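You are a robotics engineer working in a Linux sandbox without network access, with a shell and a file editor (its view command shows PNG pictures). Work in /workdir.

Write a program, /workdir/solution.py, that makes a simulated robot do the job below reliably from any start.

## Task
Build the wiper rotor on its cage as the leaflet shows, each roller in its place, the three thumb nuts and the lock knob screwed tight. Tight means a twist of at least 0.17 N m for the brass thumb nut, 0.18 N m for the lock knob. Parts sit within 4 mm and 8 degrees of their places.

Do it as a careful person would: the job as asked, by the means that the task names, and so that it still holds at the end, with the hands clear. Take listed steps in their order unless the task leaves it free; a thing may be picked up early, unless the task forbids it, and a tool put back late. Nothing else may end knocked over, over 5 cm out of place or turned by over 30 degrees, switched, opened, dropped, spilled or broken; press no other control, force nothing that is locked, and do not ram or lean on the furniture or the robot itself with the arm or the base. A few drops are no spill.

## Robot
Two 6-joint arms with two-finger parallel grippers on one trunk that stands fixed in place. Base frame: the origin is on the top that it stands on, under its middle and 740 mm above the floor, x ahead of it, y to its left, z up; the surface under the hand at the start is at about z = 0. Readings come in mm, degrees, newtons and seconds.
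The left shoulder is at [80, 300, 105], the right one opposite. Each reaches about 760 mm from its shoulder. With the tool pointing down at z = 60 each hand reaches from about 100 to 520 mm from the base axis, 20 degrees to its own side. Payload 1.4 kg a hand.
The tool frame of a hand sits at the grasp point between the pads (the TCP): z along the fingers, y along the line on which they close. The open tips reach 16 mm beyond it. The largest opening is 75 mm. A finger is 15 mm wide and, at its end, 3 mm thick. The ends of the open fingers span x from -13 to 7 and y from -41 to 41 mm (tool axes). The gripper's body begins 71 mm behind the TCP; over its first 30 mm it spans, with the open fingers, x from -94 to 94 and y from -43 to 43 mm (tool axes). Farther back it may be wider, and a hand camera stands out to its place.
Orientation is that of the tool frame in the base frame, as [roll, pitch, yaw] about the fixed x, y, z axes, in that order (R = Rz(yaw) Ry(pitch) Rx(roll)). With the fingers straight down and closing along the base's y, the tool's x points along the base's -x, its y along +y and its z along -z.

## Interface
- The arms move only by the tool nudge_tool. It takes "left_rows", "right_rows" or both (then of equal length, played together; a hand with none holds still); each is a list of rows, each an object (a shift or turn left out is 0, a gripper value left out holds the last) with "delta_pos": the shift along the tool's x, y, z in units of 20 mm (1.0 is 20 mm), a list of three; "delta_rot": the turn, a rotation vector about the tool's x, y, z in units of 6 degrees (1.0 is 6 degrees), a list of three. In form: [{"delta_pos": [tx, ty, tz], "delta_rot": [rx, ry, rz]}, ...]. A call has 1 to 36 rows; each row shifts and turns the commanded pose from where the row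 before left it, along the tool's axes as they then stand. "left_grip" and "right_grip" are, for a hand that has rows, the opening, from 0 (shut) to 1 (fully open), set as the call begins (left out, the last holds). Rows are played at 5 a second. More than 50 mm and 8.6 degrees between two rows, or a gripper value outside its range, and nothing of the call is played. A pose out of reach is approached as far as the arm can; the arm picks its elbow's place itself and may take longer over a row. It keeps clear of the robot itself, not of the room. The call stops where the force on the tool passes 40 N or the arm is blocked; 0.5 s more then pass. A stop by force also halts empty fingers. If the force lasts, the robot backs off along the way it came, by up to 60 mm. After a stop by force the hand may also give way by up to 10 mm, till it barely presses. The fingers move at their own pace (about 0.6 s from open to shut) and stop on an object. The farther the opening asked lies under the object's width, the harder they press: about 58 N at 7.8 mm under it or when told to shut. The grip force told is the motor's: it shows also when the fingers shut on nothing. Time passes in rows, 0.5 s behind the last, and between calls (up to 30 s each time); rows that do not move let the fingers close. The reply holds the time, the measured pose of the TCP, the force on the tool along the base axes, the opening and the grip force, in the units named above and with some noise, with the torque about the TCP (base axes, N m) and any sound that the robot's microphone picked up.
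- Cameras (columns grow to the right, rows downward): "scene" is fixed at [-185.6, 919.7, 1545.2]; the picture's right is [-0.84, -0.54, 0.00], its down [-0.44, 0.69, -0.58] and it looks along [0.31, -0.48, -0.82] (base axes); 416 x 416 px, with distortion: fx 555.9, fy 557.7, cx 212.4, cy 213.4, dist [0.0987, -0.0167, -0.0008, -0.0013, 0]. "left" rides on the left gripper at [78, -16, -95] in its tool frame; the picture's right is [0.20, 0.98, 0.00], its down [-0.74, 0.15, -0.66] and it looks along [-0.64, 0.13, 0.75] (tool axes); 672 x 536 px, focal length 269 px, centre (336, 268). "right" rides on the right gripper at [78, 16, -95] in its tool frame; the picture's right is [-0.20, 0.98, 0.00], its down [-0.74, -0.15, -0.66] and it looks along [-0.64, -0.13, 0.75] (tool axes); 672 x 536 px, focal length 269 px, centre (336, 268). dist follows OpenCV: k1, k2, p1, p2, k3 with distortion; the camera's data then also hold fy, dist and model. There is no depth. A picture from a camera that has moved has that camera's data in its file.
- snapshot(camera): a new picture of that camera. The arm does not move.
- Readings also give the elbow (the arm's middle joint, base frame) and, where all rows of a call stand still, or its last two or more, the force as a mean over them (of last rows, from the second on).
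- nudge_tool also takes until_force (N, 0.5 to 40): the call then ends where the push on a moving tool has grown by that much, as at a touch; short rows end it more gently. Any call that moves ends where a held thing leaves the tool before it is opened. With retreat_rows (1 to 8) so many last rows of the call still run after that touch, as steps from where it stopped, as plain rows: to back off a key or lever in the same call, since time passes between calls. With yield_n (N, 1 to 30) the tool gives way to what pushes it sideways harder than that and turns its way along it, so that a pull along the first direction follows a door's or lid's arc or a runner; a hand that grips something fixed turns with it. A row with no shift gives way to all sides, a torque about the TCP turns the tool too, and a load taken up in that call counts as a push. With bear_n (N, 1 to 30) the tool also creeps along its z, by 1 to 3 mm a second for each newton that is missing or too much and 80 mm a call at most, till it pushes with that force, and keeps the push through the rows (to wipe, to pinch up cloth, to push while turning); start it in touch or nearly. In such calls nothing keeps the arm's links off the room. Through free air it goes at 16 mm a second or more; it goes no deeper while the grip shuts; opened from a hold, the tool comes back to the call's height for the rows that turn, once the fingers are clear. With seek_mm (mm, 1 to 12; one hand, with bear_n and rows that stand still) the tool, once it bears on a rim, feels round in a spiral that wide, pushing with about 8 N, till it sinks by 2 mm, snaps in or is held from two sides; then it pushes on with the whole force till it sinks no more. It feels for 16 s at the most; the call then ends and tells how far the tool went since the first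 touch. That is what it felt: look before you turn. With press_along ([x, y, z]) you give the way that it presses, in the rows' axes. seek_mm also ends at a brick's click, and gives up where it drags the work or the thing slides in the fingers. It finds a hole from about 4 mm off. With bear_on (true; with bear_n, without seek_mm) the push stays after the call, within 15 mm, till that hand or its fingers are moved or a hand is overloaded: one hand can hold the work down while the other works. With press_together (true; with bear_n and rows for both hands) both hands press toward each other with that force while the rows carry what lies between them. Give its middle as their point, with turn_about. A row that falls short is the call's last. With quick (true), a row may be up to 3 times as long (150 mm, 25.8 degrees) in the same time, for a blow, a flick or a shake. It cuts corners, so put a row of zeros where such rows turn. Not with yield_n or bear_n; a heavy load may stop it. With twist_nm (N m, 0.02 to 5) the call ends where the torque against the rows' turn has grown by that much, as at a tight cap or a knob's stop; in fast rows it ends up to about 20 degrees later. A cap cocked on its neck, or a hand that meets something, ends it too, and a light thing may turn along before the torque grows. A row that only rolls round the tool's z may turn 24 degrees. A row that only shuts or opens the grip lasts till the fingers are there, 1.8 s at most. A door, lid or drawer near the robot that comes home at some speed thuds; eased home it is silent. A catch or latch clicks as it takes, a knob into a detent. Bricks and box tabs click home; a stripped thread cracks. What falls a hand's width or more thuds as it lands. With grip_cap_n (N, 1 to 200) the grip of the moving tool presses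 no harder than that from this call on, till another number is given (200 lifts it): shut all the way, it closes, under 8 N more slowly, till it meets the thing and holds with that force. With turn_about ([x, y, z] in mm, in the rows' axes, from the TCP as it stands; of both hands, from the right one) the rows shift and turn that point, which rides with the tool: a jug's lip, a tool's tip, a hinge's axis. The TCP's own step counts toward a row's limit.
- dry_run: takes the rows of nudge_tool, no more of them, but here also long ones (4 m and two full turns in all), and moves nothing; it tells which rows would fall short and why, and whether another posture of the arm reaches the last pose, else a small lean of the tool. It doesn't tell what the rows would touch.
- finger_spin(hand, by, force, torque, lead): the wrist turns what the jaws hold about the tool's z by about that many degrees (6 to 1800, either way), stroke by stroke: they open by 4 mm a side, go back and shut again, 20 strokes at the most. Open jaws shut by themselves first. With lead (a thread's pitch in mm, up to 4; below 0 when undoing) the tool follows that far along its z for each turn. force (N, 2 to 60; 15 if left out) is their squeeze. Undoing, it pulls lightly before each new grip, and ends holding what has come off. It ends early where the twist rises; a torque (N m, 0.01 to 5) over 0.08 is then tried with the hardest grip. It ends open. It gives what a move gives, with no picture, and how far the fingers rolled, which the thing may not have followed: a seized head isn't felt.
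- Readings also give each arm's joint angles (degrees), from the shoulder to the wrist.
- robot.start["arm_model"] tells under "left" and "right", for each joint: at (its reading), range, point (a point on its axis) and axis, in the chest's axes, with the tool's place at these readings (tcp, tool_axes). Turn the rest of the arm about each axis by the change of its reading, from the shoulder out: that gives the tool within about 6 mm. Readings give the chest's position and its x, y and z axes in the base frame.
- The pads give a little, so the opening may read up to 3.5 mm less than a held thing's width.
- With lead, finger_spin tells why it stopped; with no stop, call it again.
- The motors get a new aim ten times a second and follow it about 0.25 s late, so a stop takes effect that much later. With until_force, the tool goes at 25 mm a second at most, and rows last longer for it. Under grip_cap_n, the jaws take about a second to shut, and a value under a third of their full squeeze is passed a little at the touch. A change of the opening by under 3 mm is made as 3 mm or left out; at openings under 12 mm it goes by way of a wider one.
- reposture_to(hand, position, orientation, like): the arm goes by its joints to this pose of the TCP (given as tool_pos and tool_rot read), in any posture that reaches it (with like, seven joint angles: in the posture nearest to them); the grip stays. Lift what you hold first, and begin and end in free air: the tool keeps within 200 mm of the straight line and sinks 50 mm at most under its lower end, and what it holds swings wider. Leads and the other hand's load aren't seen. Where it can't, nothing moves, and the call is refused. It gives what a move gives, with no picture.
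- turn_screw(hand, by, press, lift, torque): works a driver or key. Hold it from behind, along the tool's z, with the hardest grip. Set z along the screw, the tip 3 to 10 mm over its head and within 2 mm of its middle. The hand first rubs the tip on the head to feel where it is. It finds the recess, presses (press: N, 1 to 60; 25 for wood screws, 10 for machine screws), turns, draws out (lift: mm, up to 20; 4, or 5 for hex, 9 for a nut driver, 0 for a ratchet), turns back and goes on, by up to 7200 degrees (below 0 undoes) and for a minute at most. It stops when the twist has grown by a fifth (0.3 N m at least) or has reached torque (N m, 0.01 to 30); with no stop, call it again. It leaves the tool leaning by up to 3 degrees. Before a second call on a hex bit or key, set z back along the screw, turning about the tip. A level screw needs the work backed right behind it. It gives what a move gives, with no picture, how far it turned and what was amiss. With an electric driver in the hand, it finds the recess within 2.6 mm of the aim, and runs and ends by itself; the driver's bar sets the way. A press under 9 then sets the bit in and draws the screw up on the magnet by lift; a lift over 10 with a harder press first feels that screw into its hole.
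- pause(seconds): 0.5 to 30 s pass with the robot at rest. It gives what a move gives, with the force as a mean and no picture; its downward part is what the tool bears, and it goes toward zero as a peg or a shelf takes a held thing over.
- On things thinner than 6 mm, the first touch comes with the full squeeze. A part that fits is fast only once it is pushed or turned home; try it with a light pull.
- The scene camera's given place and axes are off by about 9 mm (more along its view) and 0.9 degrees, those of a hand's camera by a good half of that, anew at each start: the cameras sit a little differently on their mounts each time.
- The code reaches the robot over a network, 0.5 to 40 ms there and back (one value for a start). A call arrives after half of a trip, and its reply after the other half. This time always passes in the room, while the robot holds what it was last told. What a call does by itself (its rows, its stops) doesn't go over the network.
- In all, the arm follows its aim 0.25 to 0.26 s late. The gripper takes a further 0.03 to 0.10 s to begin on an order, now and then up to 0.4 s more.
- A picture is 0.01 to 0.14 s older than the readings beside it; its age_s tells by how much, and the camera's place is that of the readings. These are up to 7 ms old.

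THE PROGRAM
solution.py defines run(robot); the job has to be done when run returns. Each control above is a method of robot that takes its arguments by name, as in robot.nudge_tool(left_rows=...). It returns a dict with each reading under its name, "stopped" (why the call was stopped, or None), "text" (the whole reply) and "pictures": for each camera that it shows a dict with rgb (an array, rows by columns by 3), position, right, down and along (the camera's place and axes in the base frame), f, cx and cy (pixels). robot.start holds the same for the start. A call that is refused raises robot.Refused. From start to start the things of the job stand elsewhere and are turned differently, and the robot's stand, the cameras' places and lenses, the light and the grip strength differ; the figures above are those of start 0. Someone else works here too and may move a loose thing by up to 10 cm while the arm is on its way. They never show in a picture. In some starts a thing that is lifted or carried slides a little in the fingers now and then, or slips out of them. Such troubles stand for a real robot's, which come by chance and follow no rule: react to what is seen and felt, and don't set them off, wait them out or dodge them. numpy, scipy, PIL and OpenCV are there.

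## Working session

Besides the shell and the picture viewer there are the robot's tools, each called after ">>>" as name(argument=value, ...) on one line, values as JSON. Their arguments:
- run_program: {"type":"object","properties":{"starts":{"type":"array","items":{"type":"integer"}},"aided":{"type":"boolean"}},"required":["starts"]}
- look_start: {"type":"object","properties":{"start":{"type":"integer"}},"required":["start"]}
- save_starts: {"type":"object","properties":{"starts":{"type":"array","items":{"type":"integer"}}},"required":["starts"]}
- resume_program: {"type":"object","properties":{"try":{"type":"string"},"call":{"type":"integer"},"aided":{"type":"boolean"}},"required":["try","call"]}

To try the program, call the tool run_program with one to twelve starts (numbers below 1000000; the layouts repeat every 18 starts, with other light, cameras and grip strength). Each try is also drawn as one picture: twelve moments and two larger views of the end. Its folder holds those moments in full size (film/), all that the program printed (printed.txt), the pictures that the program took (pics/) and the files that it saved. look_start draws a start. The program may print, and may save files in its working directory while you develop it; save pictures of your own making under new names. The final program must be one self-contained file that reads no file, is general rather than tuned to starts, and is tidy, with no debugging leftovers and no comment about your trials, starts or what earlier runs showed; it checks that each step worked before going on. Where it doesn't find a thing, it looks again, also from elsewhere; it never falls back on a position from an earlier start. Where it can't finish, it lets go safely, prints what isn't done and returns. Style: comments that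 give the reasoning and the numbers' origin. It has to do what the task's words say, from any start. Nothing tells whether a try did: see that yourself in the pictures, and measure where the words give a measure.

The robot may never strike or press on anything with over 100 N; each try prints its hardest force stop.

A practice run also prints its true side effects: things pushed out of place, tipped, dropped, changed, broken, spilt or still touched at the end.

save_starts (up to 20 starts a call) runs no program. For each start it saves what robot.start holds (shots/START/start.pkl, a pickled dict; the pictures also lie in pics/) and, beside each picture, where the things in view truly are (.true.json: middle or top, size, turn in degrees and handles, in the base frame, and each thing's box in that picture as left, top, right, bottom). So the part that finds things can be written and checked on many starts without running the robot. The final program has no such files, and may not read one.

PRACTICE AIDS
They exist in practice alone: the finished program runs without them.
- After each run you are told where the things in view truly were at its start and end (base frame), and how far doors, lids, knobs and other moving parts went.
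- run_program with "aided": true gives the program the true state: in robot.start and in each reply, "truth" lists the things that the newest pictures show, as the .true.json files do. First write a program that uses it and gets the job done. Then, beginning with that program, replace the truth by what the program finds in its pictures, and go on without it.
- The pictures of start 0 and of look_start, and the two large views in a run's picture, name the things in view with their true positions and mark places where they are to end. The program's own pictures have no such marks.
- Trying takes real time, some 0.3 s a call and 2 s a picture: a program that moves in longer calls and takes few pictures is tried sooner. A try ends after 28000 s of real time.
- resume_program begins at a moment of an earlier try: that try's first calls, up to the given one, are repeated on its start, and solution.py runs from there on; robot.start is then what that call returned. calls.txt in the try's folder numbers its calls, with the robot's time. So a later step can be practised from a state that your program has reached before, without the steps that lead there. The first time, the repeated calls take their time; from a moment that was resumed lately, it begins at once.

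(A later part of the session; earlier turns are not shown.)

>>> run_program(starts=[54,55,56,57,58,59,60,61], aided=true)

```text
start 54: the program ran to its end; ended at 4484 s after 1325 calls; force stops 0; side effects: wr spider was dropped, not set down; wr guide was dropped, not set down; wr disc was dropped, not set down; picture: runs/028_start54/film.png
truly, at the start (base frame, mm): long roller middle [256.0, 218.0, 21.0], turned 140.0 degrees; short roller middle [345.0, 316.0, 11.0], turned 153.0 degrees; medium roller middle [330.0, 409.0, 16.0], turned 103.0 degrees; short roller middle [213.0, -44.0, 11.0], turned 20.0 degrees; long roller middle [301.0, 263.0, 21.0], turned -12.0 degrees; guide ring middle [394.0, -294.0, 15.0], turned -66.0 degrees; long roller middle [311.0, 134.0, 21.0], turned 160.0 degrees; short roller middle [461.0, 159.0, 11.0], turned 16.0 degrees; medium roller middle [264.0, -26.0, 16.0], turned -12.0 degrees; short roller middle [461.0, 39.0, 11.0], turned 15.0 degrees; long roller middle [400.0, 37.0, 21.0], turned -132.0 degrees; drive spider middle [312.0, -516.0, 37.0], turned 174.0 degrees; spreader disc middle [163.0, -189.0, 7.0], turned -171.0 degrees; hex coupling middle [492.0, -68.0, 10.0], turned 35.0 degrees; brass thumb nut middle [578.0, -365.0, 7.0], turned 165.0 degrees; brass thumb nut middle [151.0, -309.0, 7.0], turned 162.0 degrees
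truly, at the end (base frame, mm): long roller middle [256.0, 218.0, 21.0], turned 140.0 degrees; short roller middle [345.0, 316.0, 11.0], turned 153.0 degrees; medium roller middle [330.0, 409.0, 16.0], turned 103.0 degrees; short roller middle [355.0, -104.0, 29.0], turned 1.0 degrees; long roller middle [301.0, 263.0, 21.0], turned -12.0 degrees; medium roller middle [132.0, 189.0, 16.0], turned 154.0 degrees; guide ring middle [319.0, -211.0, 6.0], turned -83.0 degrees; medium roller middle [249.0, 14.0, 9.0], turned 47.0 degrees; long roller middle [355.0, -35.0, 39.0], turned 123.0 degrees; short roller middle [461.0, 159.0, 11.0], turned 16.0 degrees; medium roller middle [264.0, -26.0, 16.0], turned -12.0 degrees; short roller middle [514.0, 41.0, 9.0], turned -34.0 degrees; long roller middle [351.0, 51.0, 9.0], turned 63.0 degrees; drive spider middle [410.0, -280.0, 49.0], turned -122.0 degrees; spreader disc middle [219.0, 48.0, 7.0], turned 119.0 degrees; hex coupling middle [292.0, -557.0, 10.0], turned 106.0 degrees
-------------------------------------------------------------------------------------------------------------------------------------------------------------------------------------------------------------------------------------------------------------------------------------------------------------------------------------------------------------------------------------------------------------------------------------------------------------------------------------------------------------------------------------------------------------------------------------------------------------------------------------------------------------------------------------------------------------------------------------------------------------------------------------------------------------------------------------------------------------------------------------------------------------------------------------------------------------------------------------------------------------------------------------------------------------------------------------------------------------------------------------------------------------------------------------------------------------------------------------------------------------------------------------------------------------------------------------------------------------------------------------------------------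---------------------------------------------------------------------------------------------------------------------------------------------------------------------------------------------------------------------------------------------------------------------------------------------------------------------------------------------------------------------------------------------------------------------------------------------------------------------------------------------------------------------------------------------------------------------------------------------------------------------------------------------------------------------------------------------------------------------------------------------------------------------------------------------------------------------------------------------------------------------------------------------------------------------------------------------------------------------------------------------------------------------
long r ok, short  ok, guide  FAIL(0 left), drive  FAIL(1 left), thumb  ok-, thumb  ok-, spread FAIL(0 left), hex co ok-, lock k FAIL(1 left)
t 4484 wall 6845 cpu 1727

start 55: the program ran to its end; ended at 3842 s after 1162 calls; force stops 0; side effects: none; picture: runs/028_start55/film.png
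truly, at the start (base frame, mm): short roller middle [317.0, 381.0, 11.0], turned 141.0 degrees; medium roller middle [160.0, 389.0, 16.0], turned -125.0 degrees; short roller middle [295.0, 257.0, 11.0], turned -47.0 degrees; long roller middle [419.0, 225.0, 21.0], turned -121.0 degrees; medium roller middle [272.0, -73.0, 16.0], turned 115.0 degrees; guide ring middle [421.0, -162.0, 16.0], turned -78.0 degrees; medium roller middle [439.0, 354.0, 16.0], turned 84.0 degrees; long roller middle [461.0, 212.0, 21.0], turned 9.0 degrees; short roller middle [206.0, 10.0, 11.0], turned -97.0 degrees; medium roller middle [334.0, 158.0, 16.0], turned -121.0 degrees; short roller middle [435.0, 466.0, 11.0], turned 117.0 degrees; long roller middle [401.0, 300.0, 21.0], turned 71.0 degrees; drive spider middle [265.0, -298.0, 37.0], turned 145.0 degrees; spreader disc middle [139.0, -68.0, 7.0], turned -118.0 degrees; hex coupling middle [221.0, -35.0, 10.0], turned 54.0 degrees; brass thumb nut middle [510.0, -250.0, 7.0], turned 109.0 degrees
truly, at the end (base frame, mm): long roller middle [466.0, 21.0, 21.0], turned -30.0 degrees; medium roller middle [160.0, 389.0, 16.0], turned -125.0 degrees; short roller middle [295.0, 257.0, 11.0], turned -47.0 degrees; medium roller middle [272.0, -73.0, 16.0], turned 115.0 degrees; guide ring middle [417.0, -373.0, 4.0], turned -134.0 degrees; long roller middle [355.0, 64.0, 39.0], turned 25.0 degrees; short roller middle [355.0, -4.0, 29.0], turned -55.0 degrees; short roller middle [435.0, 466.0, 11.0], turned 117.0 degrees; drive spider middle [396.0, -167.0, 19.0], turned -88.0 degrees; hex coupling middle [210.0, 539.0, 12.0], turned 64.0 degrees; brass thumb nut middle [237.0, -496.0, 7.0], turned 59.0 degrees;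 brass thumb nut middle [337.0, -496.0, 7.0], turned 77.0 degrees; lock knob middle [290.0, 540.0, 8.0], turned -134.0 degrees; rotor leaflet middle [635.0, 273.0, 133.0], turned -94.0 degrees
-----------------------------------------------------------------------------------------------------------------------------------------------------------------------------------------------------------------------------------------------------------------------------------------------------------------------------------------------------------------------------------------------------------------------------------------------------------------------------------------------------------------------------------------------------------------------------------------------------------------------------------------------------------------------------------------------------------------------------------------------------------------------------------------------------------------------------------------------------------------------------------------------------------------------------------------------------------------------------------------------------------------------------------------------------------------------------------------------------------------------------------------------------------------------------------------------------------------------------------------------------------------------------------------------------------------------------------------------------------------------------------------------------------------------------------------------------------------------------------------------------------------------------------------------------------------------------------------------------------------------------------------------------------------------------------------------------------------------------------------------------------------------------------------------------------------------------------------------------------------------------------------------------------------------------------------------------------------------------------------------------------------------------------------------------------------------------------------------------------------------------------------------------------------------------------------------------------------------------------------------------------------------------------------------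--------------------------------------------------------------------------------------------------------------------------------------
long r ok, short  ok, guide  ok-, drive  FAIL(1 left), thumb  ok-, thumb  ok-, spread FAIL(1 left), hex co FAIL(0 left), lock k ok-
t 3842 wall 5677 cpu 1227

start 56: the program ran to its end; ended at 2734 s after 764 calls; force stops 0; side effects: wr spider was dropped, not set down; wr disc was dropped, not set down; wr guide was dropped, not set down; picture: runs/028_start56/film.png
truly, at the start (base frame, mm): long roller middle [263.0, 151.0, 21.0], turned -126.0 degrees; short roller middle [466.0, -90.0, 11.0], turned 110.0 degrees; medium roller middle [195.0, -12.0, 16.0], turned -38.0 degrees; short roller middle [68.0, 52.0, 11.0], turned -79.0 degrees; long roller middle [115.0, 103.0, 21.0], turned 25.0 degrees; medium roller middle [184.0, -199.0, 16.0], turned -127.0 degrees; guide ring middle [338.0, -382.0, 11.0], turned -61.0 degrees; long roller middle [436.0, 106.0, 21.0], turned 114.0 degrees; short roller middle [191.0, 216.0, 11.0], turned -88.0 degrees; medium roller middle [480.0, 76.0, 16.0], turned 177.0 degrees; short roller middle [248.0, -122.0, 11.0], turned 169.0 degrees; drive spider middle [461.0, -539.0, 37.0], turned -122.0 degrees; spreader disc middle [346.0, -514.0, 7.0], turned -89.0 degrees; brass thumb nut middle [505.0, -31.0, 7.0], turned -170.0 degrees; brass thumb nut middle [281.0, -282.0, 7.0], turned -105.0 degrees; lock knob middle [232.0, -351.0, 8.0], turned -3.0 degrees
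truly, at the end (base frame, mm): long roller middle [355.0, -135.0, 39.0], turned -156.0 degrees; short roller middle [559.0, -47.0, 9.0], turned 27.0 degrees; medium roller middle [195.0, -12.0, 16.0], turned -38.0 degrees; short roller middle [68.0, 52.0, 11.0], turned -79.0 degrees; long roller middle [115.0, 103.0, 21.0], turned 25.0 degrees; medium roller middle [184.0, -199.0, 16.0], turned -127.0 degrees; guide ring middle [202.0, -558.0, 4.0], turned -93.0 degrees; medium roller middle [250.0, 58.0, 16.0], turned 137.0 degrees; long roller middle [436.0, 106.0, 21.0], turned 114.0 degrees; short roller middle [191.0, 216.0, 11.0], turned -88.0 degrees; medium roller middle [480.0, 76.0, 16.0], turned 177.0 degrees; short roller middle [355.0, -205.0, 29.0], turned 95.0 degrees; long roller middle [534.0, 27.0, 9.0], turned -13.0 degrees; drive spider middle [449.0, -333.0, 26.0], turned 154.0 degrees; spreader disc middle [341.0, -499.0, 7.0], turned -151.0 degrees; hex coupling middle [206.0, -100.0, 10.0], turned 29.0 degrees
-------------------------------------------------------------------------------------------------------------------------------------------------------------------------------------------------------------------------------------------------------------------------------------------------------------------------------------------------------------------------------------------------------------------------------------------------------------------------------------------------------------------------------------------------------------------------------------------------------------------------------------------------------------------------------------------------------------------------------------------------------------------------------------------------------------------------------------------------------------------------------------------------------------------------------------------------------------------------------------------------------------------------------------------------------------------------------------------------------------------------------------------------------------------------------------------------------------------------------------------------------------------------------------------------------------------------------------------------------------------------------------------------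------------------------------------------------------------------------------------------------------------------------------------------------------------------------------------------------------------------------------------------------------------------------------------------------------------------------------------------------------------------------------------------------------------------------------------------------------------------------------------------------------------------------------------------------------------------------------------------------------------------------------------------------------------------------------------------------------------------------------------------------------------------------------------------------------------------------------------------------------------------------------------------------------------------------------------------------------------------------------------------------------------------------------------------------------
long r ok, short  ok, guide  ok-, drive  FAIL(0 left), thumb  ok-, thumb  ok-, spread ok-, hex co ok-, lock k ok-
t 2734 wall 4922 cpu 1281

start 57: the program ran to its end; ended at 4566 s after 1287 calls; force stops 0; side effects: wr spider was dropped, not set down; wr disc was dropped, not set down; wr guide was dropped, not set down; picture: runs/028_start57/film.png
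truly, at the start (base frame, mm): long roller middle [118.0, 10.0, 21.0], turned 92.0 degrees; short roller middle [359.0, 286.0, 11.0], turned -85.0 degrees; medium roller middle [419.0, 186.0, 16.0], turned 69.0 degrees; short roller middle [554.0, 83.0, 11.0], turned 92.0 degrees; long roller middle [135.0, 96.0, 21.0], turned -59.0 degrees; medium roller middle [226.0, 442.0, 16.0], turned 34.0 degrees; guide ring middle [426.0, -135.0, 14.0], turned -69.0 degrees; medium roller middle [446.0, 358.0, 16.0], turned -98.0 degrees; long roller middle [424.0, 226.0, 21.0], turned -177.0 degrees; short roller middle [212.0, 266.0, 11.0], turned 134.0 degrees; long roller middle [343.0, 135.0, 21.0], turned -77.0 degrees; drive spider middle [582.0, -176.0, 37.0], turned 42.0 degrees; spreader disc middle [208.0, -123.0, 7.0], turned -81.0 degrees; hex coupling middle [281.0, -90.0, 10.0], turned -96.0 degrees; brass thumb nut middle [261.0, -283.0, 7.0], turned 164.0 degrees; brass thumb nut middle [201.0, -250.0, 7.0], turned 66.0 degrees
truly, at the end (base frame, mm): long roller middle [355.0, 64.0, 39.0], turned 142.0 degrees; short roller middle [504.0, 106.0, 9.0], turned -121.0 degrees; medium roller middle [419.0, 186.0, 16.0], turned 69.0 degrees; short roller middle [355.0, -4.0, 29.0], turned 34.0 degrees; long roller middle [112.0, 70.0, 9.0], turned -40.0 degrees; medium roller middle [226.0, 442.0, 16.0], turned 34.0 degrees; guide ring middle [367.0, 467.0, 4.0], turned 12.0 degrees; medium roller middle [446.0, 358.0, 16.0], turned -98.0 degrees; long roller middle [424.0, 226.0, 21.0], turned -177.0 degrees; short roller middle [205.0, 285.0, 9.0], turned -159.0 degrees; medium roller middle [251.0, 148.0, 16.0], turned -62.0 degrees; short roller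 middle [227.0, 259.0, 9.0], turned -56.0 degrees; long roller middle [546.0, 2.0, 9.0], turned 69.0 degrees; drive spider middle [530.0, -128.0, 12.0], turned -74.0 degrees; spreader disc middle [143.0, 111.0, 7.0], turned -177.0 degrees; hex coupling middle [350.0, 308.0, 10.0], turned -149.0 degrees
--------------------------------------------------------------------------------------------------------------------------------------------------------------------------------------------------------------------------------------------------------------------------------------------------------------------------------------------------------------------------------------------------------------------------------------------------------------------------------------------------------------------------------------------------------------------------------------------------------------------------------------------------------------------------------------------------------------------------------------------------------------------------------------------------------------------------------------------------------------------------------------------------------------------------------------------------------------------------------------------------------------------------------------------------------------------------------------------------------------------------------------------------------------------------------------------------------------------------------------------------------------------------------------------------------------------------------------------------------------------------------------------------------------------------------------------------------------------------------------------------------------------------------------------------------------------------------------------------------------------------------------------------------------------------------------------------------------------------------------------------------------------------------------------------------------------------------------------------------------------------------------------------------------------------------------------------------------------------------------------------------------------------------------------------------------------------------------------------------------------------------------------------------------------------------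--------------------------------------------------------------------------------------------------------------------------------------------------------------------------------------------------------------------------------------------------------------
long r ok, short  ok, guide  ok-, drive  FAIL(0 left), thumb  ok-, thumb  ok-, spread FAIL(0 left), hex co ok-, lock k ok-
t 4566 wall 6808 cpu 1686

start 58: the program ran to its end; ended at 5483 s after 1747 calls; force stops 0; side effects: wr disc was dropped, not set down; wr spider was dropped, not set down; picture: runs/028_start58/film.png
truly, at the start (base frame, mm): long roller middle [337.0, 258.0, 21.0], turned 178.0 degrees; short roller middle [268.0, -157.0, 11.0], turned -156.0 degrees; medium roller middle [329.0, 74.0, 16.0], turned -30.0 degrees; short roller middle [210.0, 65.0, 11.0], turned -177.0 degrees; long roller middle [462.0, 118.0, 21.0], turned 115.0 degrees; medium roller middle [393.0, 263.0, 16.0], turned -151.0 degrees; guide ring middle [383.0, -235.0, 13.0], turned -70.0 degrees; medium roller middle [275.0, 96.0, 16.0], turned -67.0 degrees; long roller middle [358.0, 340.0, 21.0], turned -121.0 degrees; short roller middle [454.0, 276.0, 11.0], turned -42.0 degrees; medium roller middle [166.0, 101.0, 16.0], turned 5.0 degrees; short roller middle [519.0, -5.0, 11.0], turned -163.0 degrees; long roller middle [487.0, 72.0, 21.0], turned 35.0 degrees; drive spider middle [245.0, -376.0, 37.0], turned -110.0 degrees; spreader disc middle [250.0, -85.0, 7.0], turned 93.0 degrees; hex coupling middle [211.0, -146.0, 10.0], turned 90.0 degrees
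truly, at the end (base frame, mm): long roller middle [337.0, 258.0, 21.0], turned 178.0 degrees; medium roller middle [329.0, 74.0, 16.0], turned -30.0 degrees; short roller middle [355.0, -104.0, 29.0], turned -164.0 degrees; long roller middle [355.0, -35.0, 39.0], turned 78.0 degrees; medium roller middle [393.0, 263.0, 16.0], turned -151.0 degrees; guide ring middle [267.0, -198.0, 14.0], turned -48.0 degrees; medium roller middle [275.0, 96.0, 16.0], turned -67.0 degrees; long roller middle [358.0, 340.0, 21.0], turned -121.0 degrees; short roller middle [454.0, 276.0, 11.0], turned -42.0 degrees; medium roller middle [166.0, 101.0, 16.0], turned 5.0 degrees; short roller middle [519.0, -5.0, 11.0], turned -163.0 degrees; long roller middle [487.0, 72.0, 21.0], turned 35.0 degrees; drive spider middle [385.0, -70.0, 193.0], turned -91.0 degrees; spreader disc middle [375.0, -70.0, 191.0], turned 80.0 degrees; hex coupling middle [249.0, -431.0, 12.0], turned -24.0 degrees; brass thumb nut middle [415.0, -70.0, 175.0], turned -118.0 degrees
-----------------------------------------------------------------------------------------------------------------------------------------------------------------------------------------------------------------------------------------------------------------------------------------------------------------------------------------------------------------------------------------------------------------------------------------------------------------------------------------------------------------------------------------------------------------------------------------------------------------------------------------------------------------------------------------------------------------------------------------------------------------------------------------------------------------------------------------------------------------------------------------------------------------------------------------------------------------------------------------------------------------------------------------------------------------------------------------------------------------------------------------------------------------------------------------------------------------------------------------------------------------------------------------------------------------------------------------------------------------------------------------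--------------------------------------------------------------------------------------------------------------------------------------------------------------------------------------------------------------------------------------------------------------------------------------------------------------------------------------------------------------------------------------------------------------------------------------------------------------------------------------------------------------------------------------------------------------------------------------------------------------------------------------------------------------------------------------------------------------------------------------------------------------------------------------------------------------------------------------------------------------------------------------------------------------------------------------------------------------------------------------------------------------------------------------
long r ok, short  ok, guide  FAIL(0 left), drive  ok, thumb  ok, thumb  FAIL(0 left), spread ok, hex co FAIL(0 left), lock k FAIL(1 left)
t 5483 wall 7486 cpu 1607

start 59: the program ran to its end; ended at 2553 s after 844 calls; force stops 1, the hardest at 40 N; side effects: wr disc was dropped, not set down; wr spider was dropped, not set down; wr guide was dropped, not set down; picture: runs/028_start59/film.png
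truly, at the start (base frame, mm): long roller middle [368.0, 294.0, 21.0], turned -177.0 degrees; short roller middle [353.0, 480.0, 11.0], turned -80.0 degrees; medium roller middle [286.0, 299.0, 16.0], turned 124.0 degrees; short roller middle [266.0, 431.0, 11.0], turned -164.0 degrees; long roller middle [227.0, 77.0, 21.0], turned -66.0 degrees; medium roller middle [188.0, 318.0, 16.0], turned -163.0 degrees; guide ring middle [392.0, -40.0, 16.0], turned -70.0 degrees; medium roller middle [390.0, 342.0, 16.0], turned -77.0 degrees; long roller middle [107.0, 469.0, 21.0], turned -129.0 degrees; short roller middle [423.0, 561.0, 11.0], turned -108.0 degrees; medium roller middle [423.0, 425.0, 16.0], turned -5.0 degrees; short roller middle [244.0, 383.0, 11.0], turned 40.0 degrees; drive spider middle [313.0, -202.0, 37.0], turned 166.0 degrees; spreader disc middle [129.0, -63.0, 7.0], turned 73.0 degrees; hex coupling middle [111.0, 158.0, 10.0], turned -68.0 degrees; brass thumb nut middle [324.0, 226.0, 7.0], turned -15.0 degrees
truly, at the end (base frame, mm): long roller middle [355.0, 165.0, 39.0], turned 143.0 degrees; short roller middle [498.0, 233.0, 9.0], turned -65.0 degrees; medium roller middle [286.0, 299.0, 16.0], turned 124.0 degrees; short roller middle [266.0, 431.0, 11.0], turned -164.0 degrees; medium roller middle [188.0, 318.0, 16.0], turned -163.0 degrees; guide ring middle [462.0, -359.0, 4.0], turned -147.0 degrees; medium roller middle [456.0, 405.0, 16.0], turned -73.0 degrees; long roller middle [107.0, 469.0, 21.0], turned -129.0 degrees; short roller middle [355.0, 95.0, 29.0], turned -169.0 degrees; medium roller middle [423.0, 425.0, 16.0], turned -5.0 degrees; short roller middle [244.0, 383.0, 11.0], turned 40.0 degrees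; drive spider middle [385.0, 129.0, 193.0], turned -90.0 degrees; spreader disc middle [375.0, 129.0, 191.0], turned -154.0 degrees; hex coupling middle [376.0, 129.0, 207.0], turned 90.0 degrees; brass thumb nut middle [456.0, 259.0, 7.0], turned -153.0 degrees; brass thumb nut middle [415.0, 130.0, 175.0], turned -136.0 degrees
---------------------------------------------------------------------------------------------------------------------------------------------------------------------------------------------------------------------------------------------------------------------------------------------------------------------------------------------------------------------------------------------------------------------------------------------------------------------------------------------------------------------------------------------------------------------------------------------------------------------------------------------------------------------------------------------------------------------------------------------------------------------------------------------------------------------------------------------------------------------------------------------------------------------------------------------------------------------------------------------------------------------------------------------------------------------------------------------------------------------------------------------------------------------------------------------------------------------------------------------------------------------------------------------------------------------------------------------------------------------------------------------------------------------------------------------------------------------------------------------------------------------------------------------------------------------------------------------------------------------------------------------------------------------------------------------------------------------------------------------------------------------------------------------------------------------------------------------------------------------------------------------------------------------------------------------------------------------------------------------------------------------------------------------------------------------------------------------------------------------------------------------------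--------------------------------------------------------------------------------------------------------------------------------------------------------------------------------------------------------------------------------------------------------------------------------------------------------------------
long r ok, short  ok, guide  ok-, drive  ok, thumb  ok, thumb  ok, spread ok, hex co ok, lock k ok
t 2553 wall 4150 cpu 749

start 60: the program ran to its end; ended at 4527 s after 1442 calls; force stops 1, the hardest at 40 N; side effects: none; picture: runs/028_start60/film.png
truly, at the start (base frame, mm): long roller middle [277.0, -15.0, 21.0], turned -141.0 degrees; short roller middle [231.0, -239.0, 11.0], turned -88.0 degrees; short roller middle [438.0, 99.0, 11.0], turned -149.0 degrees; medium roller middle [487.0, 14.0, 16.0], turned 115.0 degrees; guide ring middle [338.0, -253.0, 11.0], turned -65.0 degrees; medium roller middle [405.0, 368.0, 16.0], turned 163.0 degrees; long roller middle [214.0, 158.0, 21.0], turned -129.0 degrees; short roller middle [466.0, 226.0, 11.0], turned -81.0 degrees; medium roller middle [287.0, 81.0, 16.0], turned -135.0 degrees; short roller middle [84.0, 18.0, 11.0], turned -147.0 degrees; long roller middle [284.0, -106.0, 21.0], turned -7.0 degrees; drive spider middle [496.0, -431.0, 37.0], turned 39.0 degrees; spreader disc middle [235.0, -457.0, 7.0], turned 20.0 degrees; hex coupling middle [502.0, -182.0, 10.0], turned -45.0 degrees; brass thumb nut middle [332.0, -352.0, 7.0], turned -130.0 degrees; brass thumb nut middle [160.0, -33.0, 7.0], turned -156.0 degrees
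truly, at the end (base frame, mm): long roller middle [355.0, -36.0, 39.0], turned -116.0 degrees; short roller middle [231.0, -239.0, 11.0], turned -88.0 degrees; medium roller middle [290.0, 198.0, 16.0], turned 33.0 degrees; short roller middle [394.0, 146.0, 11.0], turned -148.0 degrees; medium roller middle [487.0, 14.0, 16.0], turned 115.0 degrees; guide ring middle [362.0, -549.0, 4.0], turned 167.0 degrees; medium roller middle [405.0, 368.0, 16.0], turned 163.0 degrees; short roller middle [466.0, 226.0, 11.0], turned -81.0 degrees; medium roller middle [287.0, 81.0, 16.0], turned -135.0 degrees; short roller middle [355.0, -104.0, 29.0], turned 147.0 degrees; long roller middle [249.0, 72.0, 9.0], turned 49.0 degrees; drive spider middle [455.0, -171.0, 13.0], turned 61.0 degrees; spreader disc middle [202.0, -564.0, 7.0], turned 116.0 degrees; hex coupling middle [479.0, -152.0, 10.0], turned -59.0 degrees; brass thumb nut middle [458.0, -208.0, 7.0], turned 119.0 degrees; brass thumb nut middle [184.0, -4.0, 7.0], turned 121.0 degrees
----------------------------------------------------------------------------------------------------------------------------------------------------------------------------------------------------------------------------------------------------------------------------------------------------------------------------------------------------------------------------------------------------------------------------------------------------------------------------------------------------------------------------------------------------------------------------------------------------------------------------------------------------------------------------------------------------------------------------------------------------------------------------------------------------------------------------------------------------------------------------------------------------------------------------------------------------------------------------------------------------------------------------------------------------------------------------------------------------------------------------------------------------------------------------------------------------------------------------------------------------------------------------------------------------------------------------------------------------------------------------------------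------------------------------------------------------------------------------------------------------------------------------------------------------------------------------------------------------------------------------------------------------------------------------------------------------------------------------------------------------------------------------------------------------------------------------------------------------------------------------------------------------------------------------------------------------------------------------------------------------------------------------------------------------------------------------------------------------------------------------------------------------------------------------------------------------------------------------------------------------------------------------------------------------------------------------------------------------------------------------------------------------------------------------------------------------
long r ok, short  ok, guide  ok-, drive  FAIL(1 left), thumb  ok-, thumb  ok-, spread ok-, hex co FAIL(1 left), lock k ok-
t 4527 wall 6274 cpu 1320

start 61: the program ran to its end; ended at 4910 s after 1432 calls; force stops 1, the hardest at 40 N; side effects: wr guide was dropped, not set down; wr spider was dropped, not set down; wr disc was dropped, not set down; picture: runs/028_start61/film.png
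truly, at the start (base frame, mm): long roller middle [303.0, 151.0, 21.0], turned -180.0 degrees; short roller middle [244.0, -220.0, 11.0], turned 143.0 degrees; medium roller middle [197.0, 208.0, 16.0], turned 146.0 degrees; short roller middle [235.0, 110.0, 11.0], turned 42.0 degrees; long roller middle [160.0, -83.0, 21.0], turned 166.0 degrees; medium roller middle [164.0, -160.0, 16.0], turned -137.0 degrees; guide ring middle [355.0, -310.0, 16.0], turned -70.0 degrees; medium roller middle [354.0, 189.0, 16.0], turned 118.0 degrees; long roller middle [323.0, 4.0, 21.0], turned -1.0 degrees; short roller middle [153.0, 263.0, 11.0], turned -125.0 degrees; short roller middle [316.0, 61.0, 11.0], turned 149.0 degrees; long roller middle [391.0, 38.0, 21.0], turned -4.0 degrees; drive spider middle [182.0, -317.0, 37.0], turned 141.0 degrees; spreader disc middle [481.0, -406.0, 7.0], turned -123.0 degrees; hex coupling middle [203.0, -504.0, 10.0], turned 88.0 degrees; brass thumb nut middle [488.0, -102.0, 7.0], turned 154.0 degrees
truly, at the end (base frame, mm): long roller middle [303.0, 151.0, 21.0], turned -180.0 degrees; short roller middle [311.0, -196.0, 21.0], turned 63.0 degrees; medium roller middle [197.0, 208.0, 16.0], turned 146.0 degrees; short roller middle [235.0, 110.0, 11.0], turned 42.0 degrees; long roller middle [160.0, -83.0, 21.0], turned 166.0 degrees; medium roller middle [164.0, -160.0, 16.0], turned -137.0 degrees; guide ring middle [472.0, -238.0, 4.0], turned 155.0 degrees; medium roller middle [354.0, 189.0, 16.0], turned 118.0 degrees; long roller middle [227.0, 69.0, 9.0], turned 71.0 degrees; short roller middle [153.0, 263.0, 11.0], turned -125.0 degrees; medium roller middle [217.0, -165.0, 16.0], turned 116.0 degrees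; short roller middle [304.0, -155.0, 29.0], turned 122.0 degrees; long roller middle [305.0, -86.0, 39.0], turned -16.0 degrees; drive spider middle [292.0, -202.0, 15.0], turned -164.0 degrees; spreader disc middle [371.0, -209.0, 16.0], turned -102.0 degrees; hex coupling middle [273.0, -393.0, 12.0], turned 157.0 degrees
---------------------------------------------------------------------------------------------------------------------------------------------------------------------------------------------------------------------------------------------------------------------------------------------------------------------------------------------------------------------------------------------------------------------------------------------------------------------------------------------------------------------------------------------------------------------------------------------------------------------------------------------------------------------------------------------------------------------------------------------------------------------------------------------------------------------------------------------------------------------------------------------------------------------------------------------------------------------------------------------------------------------------------------------------------------------------------------------------------------------------------------------------------------------------------------------------------------------------------------------------------------------------------------------------------------------------------------------------------------------------------------------------------------------------------------------------------------------------------------------------------------------------------------------------------------------------------------------------------------------------------------------------------------------------------------------------------------------------------------------------------------------------------------------------------------------------------------------------------------------------------------------------------------------------------------------------------------------------------------------------------------------------------------------------------------------------------------------------------------------------------------------------------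-------------------------------------------------------------------------------------------------------------------------------------------------------------------------------------------------------------------------------------------------------------------
long r ok, short  ok, guide  FAIL(0 left), drive  FAIL(0 left), thumb  ok-, thumb  ok-, spread FAIL(0 left), hex co FAIL(0 left), lock k ok-
t 4910 wall 7184 cpu 1742
```

```bash
cd /workdir; ls runs/028_start54; for s in 54 55 56 57; do echo "== $s"; grep '^!!' runs/028_start$s/printed.txt | sed -E 's/Trouble with the //; s/ (on the (rods|shaft|\w+ rod)|in layer.*rod)//' | cut -c3-105 | awk '{k=$0; sub(/^\[[^]]*\] /,"",k); if(k==p){n++} else {if(n)print "   x"n+1; n=0; print}; p=k}' | head -48; done
```

```text
calls.txt
film
film.png
log.pkl
pics
printed.txt
solution.py
== 54
[74 201s] SOUND thud
[75 204s] long roller: TEST DROP at [344. -20. 225.]
[110 302s] SOUND thud
[111 304s] short roller: TEST DROP at [417. -61. 243.]
[155 432s] short roller: not to be found: short roller
[181 508s] guide ring: TEST DROP at [ 327. -110.  239.]
[234 688s] guide ring: not to be found: short roller, guide ring
[234 688s] guide ring: none is known to be on the table
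[292 891s] guide ring: not to be found: short roller, guide ring
[292 891s] guide ring: none is known to be on the table
[348 1058s] guide ring: not to be found: guide ring
[348 1058s] guide ring: none is known to be on the table
[401 1202s] guide ring: not to be found: guide ring
[401 1202s] GAVE UP the guide ring could not be mounted
[410 1229s] SOUND thud
[411 1231s] drive spider: TEST DROP at [ 395. -208.  223.]
[458 1432s] drive spider: not to be found: drive spider
[458 1432s] drive spider: none is known to be on the table
[505 1680s] drive spider: not to be found: drive spider
[505 1680s] drive spider: none is known to be on the table
[560 2046s] drive spider: not to be found: drive spider
[560 2046s] drive spider: none is known to be on the table
[612 2345s] drive spider: not to be found: drive spider
[612 2345s] GAVE UP the drive spider could not be mounted
[621 2394s] thumb nut: TEST DROP at [ 537. -258.   93.]
[660 2490s] thumb nut: TEST DROP at [ 395. -370.  116.]
[703 2590s] spreader disc: TEST DROP at [ 285. -111.  223.]
[720 2677s] spreader disc: it is no longer where it was
[736 2737s] spreader disc: it is the other way up than was thought
[745 2798s] spreader disc: the left arm was stopped: stopped in row 7 (left hand): the held thing left 
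[758 2863s] spreader disc: it is the other way up than was thought
[766 2882s] SOUND thud
[767 2885s] spreader disc: TEST DROP at [354. -65. 264.]
[824 3092s] spreader disc: not to be found: spreader disc
[824 3092s] spreader disc: none is known to be on the table
[877 3252s] spreader disc: not to be found: spreader disc
[877 3252s] spreader disc: none is known to be on the table
[924 3369s] spreader disc: not to be found: spreader disc
[924 3369s] spreader disc: none is known to be on the table
[979 3542s] spreader disc: not to be found: spreader disc
[979 3542s] GAVE UP the spreader disc could not be mounted
[988 3574s] SOUND thud
[989 3576s] hex coupling: TEST DROP at [ 413. -274.  400.]
[1032 3681s] hex coupling: not to be found: hex coupling
[1032 3681s] hex coupling: none is known to be on the table
[1134 3931s] SOUND thud
[1135 3934s] lock knob: TEST DROP at [ 334. -181.  223.]
[1176 4052s] lock knob: not to be found: lock knob
== 55
[74 212s] SOUND thud
[75 214s] long roller: TEST DROP at [399. 207. 195.]
[115 326s] SOUND thud
[116 328s] short roller: TEST DROP at [389. 139. 228.]
[152 437s] SOUND thud
[153 440s] guide ring: TEST DROP at [385.  68. 221.]
[188 538s] SOUND thud
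[189 540s] drive spider: TEST DROP at [364. -37. 230.]
[236 748s] drive spider: not to be found: drive spider
[236 748s] drive spider: none is known to be on the table
[288 982s] drive spider: not to be found: drive spider
[288 982s] drive spider: none is known to be on the table
[338 1212s] drive spider: not to be found: drive spider
[338 1212s] drive spider: none is known to be on the table
[408 1642s] drive spider: not to be found: drive spider
[408 1642s] GAVE UP the drive spider could not be mounted
[419 1680s] SOUND thud
[420 1682s] thumb nut: TEST DROP at [307.  74. 228.]
[459 1778s] SOUND thud
[460 1780s] thumb nut: TEST DROP at [ 450. -136.  189.]
[500 1900s] spreader disc: TEST DROP at [231. -57. 155.]
[548 2063s] spreader disc: the left arm was stopped: stopped in row 4 (left hand): the held thing left 
[675 2451s] spreader disc: the left arm was stopped: stopped in row 6 (left hand): the held thing left 
[802 2832s] spreader disc: the left arm was stopped: stopped in row 1 (left hand): the held thing left 
[896 3117s] GAVE UP the spreader disc could not be mounted
[904 3137s] SOUND thud
[905 3140s] hex coupling: TEST DROP at [296.  -4. 186.]
[957 3270s] hex coupling: not to be found: hex coupling
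[957 3270s] hex coupling: none is known to be on the table
[1007 3405s] hex coupling: not to be found: hex coupling
[1007 3405s] hex coupling: none is known to be on the table
[1078 3608s] hex coupling: not to be found: hex coupling
[1078 3608s] GAVE UP the hex coupling could not be mounted
[1088 3639s] lock knob: TEST DROP at [ 290. -104.  150.]
[1108 3694s] SOUND thud
[1109 3696s] lock knob: TEST DROP at [307. -58. 204.]
== 56
[75 217s] SOUND thud, thud
[76 219s] long roller: TEST DROP at [ 352. -133.  239.]
[111 323s] short roller: it is no longer where it was
[124 356s] short roller: TEST DROP at [448. -91. 131.]
[200 575s] SOUND thud
[201 578s] guide ring: TEST DROP at [ 386. -293.  231.]
[235 672s] SOUND thud
[236 674s] drive spider: TEST DROP at [ 441. -357.  222.]
[255 741s] drive spider: TEST DROP at [ 404. -224.  231.]
[272 816s] drive spider: the fingers missed it
   x2
[338 1089s] drive spider: not to be found: drive spider
[338 1089s] drive spider: none is known to be on the table
[389 1316s] drive spider: the fingers missed it
   x2
[416 1441s] drive spider: it is no longer where it was
[456 1592s] drive spider: not to be found: drive spider
[456 1592s] drive spider: none is known to be on the table
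[512 1977s] GAVE UP the drive spider could not be mounted
[521 2023s] SOUND thud
[522 2026s] thumb nut: TEST DROP at [ 391. -197.  237.]
[553 2128s] SOUND thud
[554 2131s] thumb nut: TEST DROP at [352. -85. 205.]
[592 2264s] spreader disc: TEST DROP at [ 432. -297.  190.]
[628 2380s] SOUND thud
[629 2383s] spreader disc: TEST DROP at [ 402. -203.  244.]
[680 2542s] SOUND thud
[681 2545s] hex coupling: TEST DROP at [ 380. -190.  251.]
[718 2623s] lock knob: TEST DROP at [ 305. -300.  149.]
[737 2673s] lock knob: TEST DROP at [ 328. -288.  155.]
== 57
[74 204s] SOUND thud, thud, thud
[75 206s] long roller: TEST DROP at [355.  82. 229.]
[115 309s] SOUND thud
[116 312s] short roller: TEST DROP at [399. 159. 227.]
[158 442s] guide ring: TEST DROP at [352. -51. 235.]
[199 576s] SOUND thud
[200 579s] drive spider: TEST DROP at [380.  10. 225.]
[248 823s] SOUND thud
[249 826s] drive spider: TEST DROP at [ 441. -157.  202.]
[270 923s] drive spider: the fingers missed it
   x2
[338 1186s] drive spider: not to be found: drive spider
[338 1186s] drive spider: none is known to be on the table
[387 1438s] drive spider: the fingers missed it
   x2
[460 1774s] drive spider: not to be found: drive spider
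[460 1774s] drive spider: none is known to be on the table
[509 2108s] drive spider: the fingers missed it
[525 2178s] GAVE UP the drive spider could not be mounted
[534 2230s] SOUND thud
[535 2233s] thumb nut: TEST DROP at [370.  16. 225.]
[572 2350s] SOUND thud
[573 2352s] thumb nut: TEST DROP at [404. 275. 180.]
[611 2459s] SOUND thud
[612 2461s] spreader disc: TEST DROP at [296. -22. 194.]
[742 2884s] SOUND thud
[743 2887s] spreader disc: TEST DROP at [395.  40. 260.]
[803 3071s] spreader disc: not to be found: spreader disc
[803 3071s] spreader disc: none is known to be on the table
[855 3263s] spreader disc: not to be found: spreader disc
[855 3263s] spreader disc: none is known to be on the table
[918 3476s] spreader disc: it is no longer where it was
[967 3603s] spreader disc: not to be found: spreader disc
[967 3603s] GAVE UP the spreader disc could not be mounted
[976 3648s] SOUND thud
[977 3650s] hex coupling: TEST DROP at [370.  48. 259.]
[1027 3776s] hex coupling: the left arm was stopped: stopped in row 14 (left hand): the held thing left
[1046 3838s] hex coupling: the left arm was stopped: stopped in row 16 (left hand): the held thing left
[1108 3998s] SOUND thud
[1109 4001s] lock knob: TEST DROP at [394.  29. 257.]
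[1172 4211s] lock knob: it is no longer where it was
[1192 4271s] SOUND thud
[1193 4274s] lock knob: TEST DROP at [356.  22. 236.]
[1264 4495s] lock knob: not to be found: lock knob
[1264 4495s] lock knob: none is known to be on the table
```

```bash
cd /workdir && for s in 58 59 60 61; do echo "== $s"; grep '^!!' runs/028_start$s/printed.txt | grep -v -e SOUND -e 'none is known' | sed -E 's/Trouble with the //; s/ (on the (rods|shaft|\w+ rod)|in layer.*rod)//; s/ [0-9]+s\]/]/; s/the (left|right) arm was stopped: stopped in//' | cut -c3-95 | awk '{k=$0; sub(/^\[[^]]*\] /,"",k); if(k==p){n++} else {if(n)print "   x"n+1; n=0; print}; p=k}' | head -48; done; grep -i -E "drop|side" runs/027_start46/calls.txt | head -3
```

```text
== 58
[75] long roller: TEST DROP at [429.  90. 128.]
[105] short roller: it is no longer where it was
[125] short roller: TEST DROP at [ 329. -214.  145.]
[162] guide ring: TEST DROP at [ 411. -231.  188.]
[209] guide ring: not to be found: guide ring
   x3
[380] GAVE UP the guide ring could not be mounted
[392] drive spider: TEST DROP at [ 363. -247.  238.]
[441] drive spider: TEST DROP at [ 403. -290.  205.]
[508] thumb nut: TEST DROP at [447.  17. 131.]
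[554] thumb nut: not to be found: thumb nut
[583] thumb nut: TEST DROP at [333. -10. 216.]
[641] thumb nut: not to be found: thumb nut, thumb nut
[693] thumb nut: not to be found: thumb nut
[693] thumb nut: no hand can get at it
   x2
[783] thumb nut: not to be found: thumb nut
[783] GAVE UP the thumb nut could not be mounted
[793] spreader disc: TEST DROP at [283. -63. 197.]
[868] spreader disc: the left arm would come too near the robot's body
[895] spreader disc:  row 3 (left hand): the held thing left the tool; the commanded pose is 
[1028] spreader disc: TEST DROP at [322.  37. 242.]
[1197] spreader disc: the left arm would come too near the robot's body
[1349] hex coupling: TEST DROP at [315. -87. 274.]
[1394] hex coupling: not to be found: hex coupling
   x3
[1549] GAVE UP the hex coupling could not be mounted
[1559] lock knob: TEST DROP at [ 413. -251.  239.]
[1602] lock knob: not to be found: lock knob
   x4
[1747] GAVE UP the lock knob could not be mounted
== 59
[75] long roller: TEST DROP at [367. 157. 232.]
[116] short roller: TEST DROP at [397. 195. 242.]
[160] guide ring: TEST DROP at [389. 110. 286.]
[199] drive spider: TEST DROP at [354.  18. 261.]
[222] drive spider: TEST DROP at [345.  37. 227.]
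[241] drive spider: the fingers missed it
[292] thumb nut: TEST DROP at [312.  62. 159.]
[315] thumb nut:  row 16 (left hand): the force on the tool passed its limit at 40 N (the rea
[324] thumb nut: TEST DROP at [368. 190. 232.]
[362] spreader disc: TEST DROP at [339.  84. 280.]
[372] spreader disc: the left arm cannot reach far enough
   x2
[380] spreader disc: the fingers missed it
[484] spreader disc: it is no longer where it was
[502] spreader disc: TEST DROP at [382. 398. 214.]
[618] hex coupling: TEST DROP at [200.  98. 150.]
[654] lock knob: TEST DROP at [304.  56. 226.]
[669] lock knob: TEST DROP at [382. 123. 268.]
[725] lock knob: it is no longer where it was
   x2
[776] lock knob: not to be found: lock knob
== 60
[75] long roller: TEST DROP at [337. -21. 227.]
[111] short roller: TEST DROP at [397.  48. 206.]
[155] guide ring: TEST DROP at [ 377. -210.  210.]
[198] drive spider: TEST DROP at [ 439. -195.  245.]
[253] drive spider: the fingers missed it
[298] drive spider: not to be found: drive spider
   x3
[397] GAVE UP the drive spider could not be mounted
[407] thumb nut: TEST DROP at [ 394. -167.  208.]
[446] thumb nut: TEST DROP at [307. -47. 211.]
[483] spreader disc: it sits badly in the hand
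[833] spreader disc: TEST DROP at [ 342. -502.  118.]
[1160] hex coupling: it is no longer where it was
[1171] hex coupling: the fingers missed it
[1176] hex coupling:  row 4 (right hand): the force on the tool passed its limit at 40 N (the
[1183] hex coupling: the fingers missed it
[1189] hex coupling: it is no longer where it was
[1225] hex coupling: not to be found: hex coupling
   x3
[1313] GAVE UP the hex coupling could not be mounted
[1327] lock knob: TEST DROP at [385. -70. 260.]
[1395] lock knob: not to be found: lock knob
[1418] lock knob: TEST DROP at [ 277. -184.   55.]
== 61
[75] long roller: TEST DROP at [196.  90.  77.]
[120] short roller: TEST DROP at [ 332. -183.  307.]
[157] guide ring: TEST DROP at [ 368. -226.  219.]
[202] guide ring: not to be found: guide ring
   x4
[357] GAVE UP the guide ring could not be mounted
[369] drive spider: TEST DROP at [ 269. -220.  213.]
[394] drive spider: TEST DROP at [ 312. -151.  246.]
[417] drive spider: the fingers missed it
[439] drive spider:  row 2 (right hand): the force on the tool passed its limit at 40 N (the 
[487] drive spider: not to be found: drive spider
[511] drive spider: the fingers missed it
   x2
[582] drive spider: not to be found: drive spider
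   x2
[644] GAVE UP the drive spider could not be mounted
[654] thumb nut: TEST DROP at [ 309. -120.  271.]
[693] thumb nut: TEST DROP at [ 321. -119.  222.]
[757] spreader disc: TEST DROP at [ 365. -143.  236.]
[775] spreader disc: it is no longer where it was
[826] spreader disc: not to be found: spreader disc
   x2
[929] spreader disc: it is the other way up than was thought
[938] spreader disc: TEST DROP at [ 341. -196.  192.]
[954] spreader disc: no hand can get at it
   x2
[1022] spreader disc: not to be found: spreader disc
[1059] spreader disc: no hand can get at it
   x2
[1122] spreader disc: not to be found: spreader disc
   x2
[1178] GAVE UP the spreader disc could not be mounted
[1188] hex coupling: TEST DROP at [ 348. -180.  239.]
[1241] hex coupling: not to be found: hex coupling
   x3
[1379] GAVE UP the hex coupling could not be mounted
[1393] lock knob: TEST DROP at [ 149. -457.  108.]
[1412] lock knob: TEST DROP at [ 282. -376.  167.]
```

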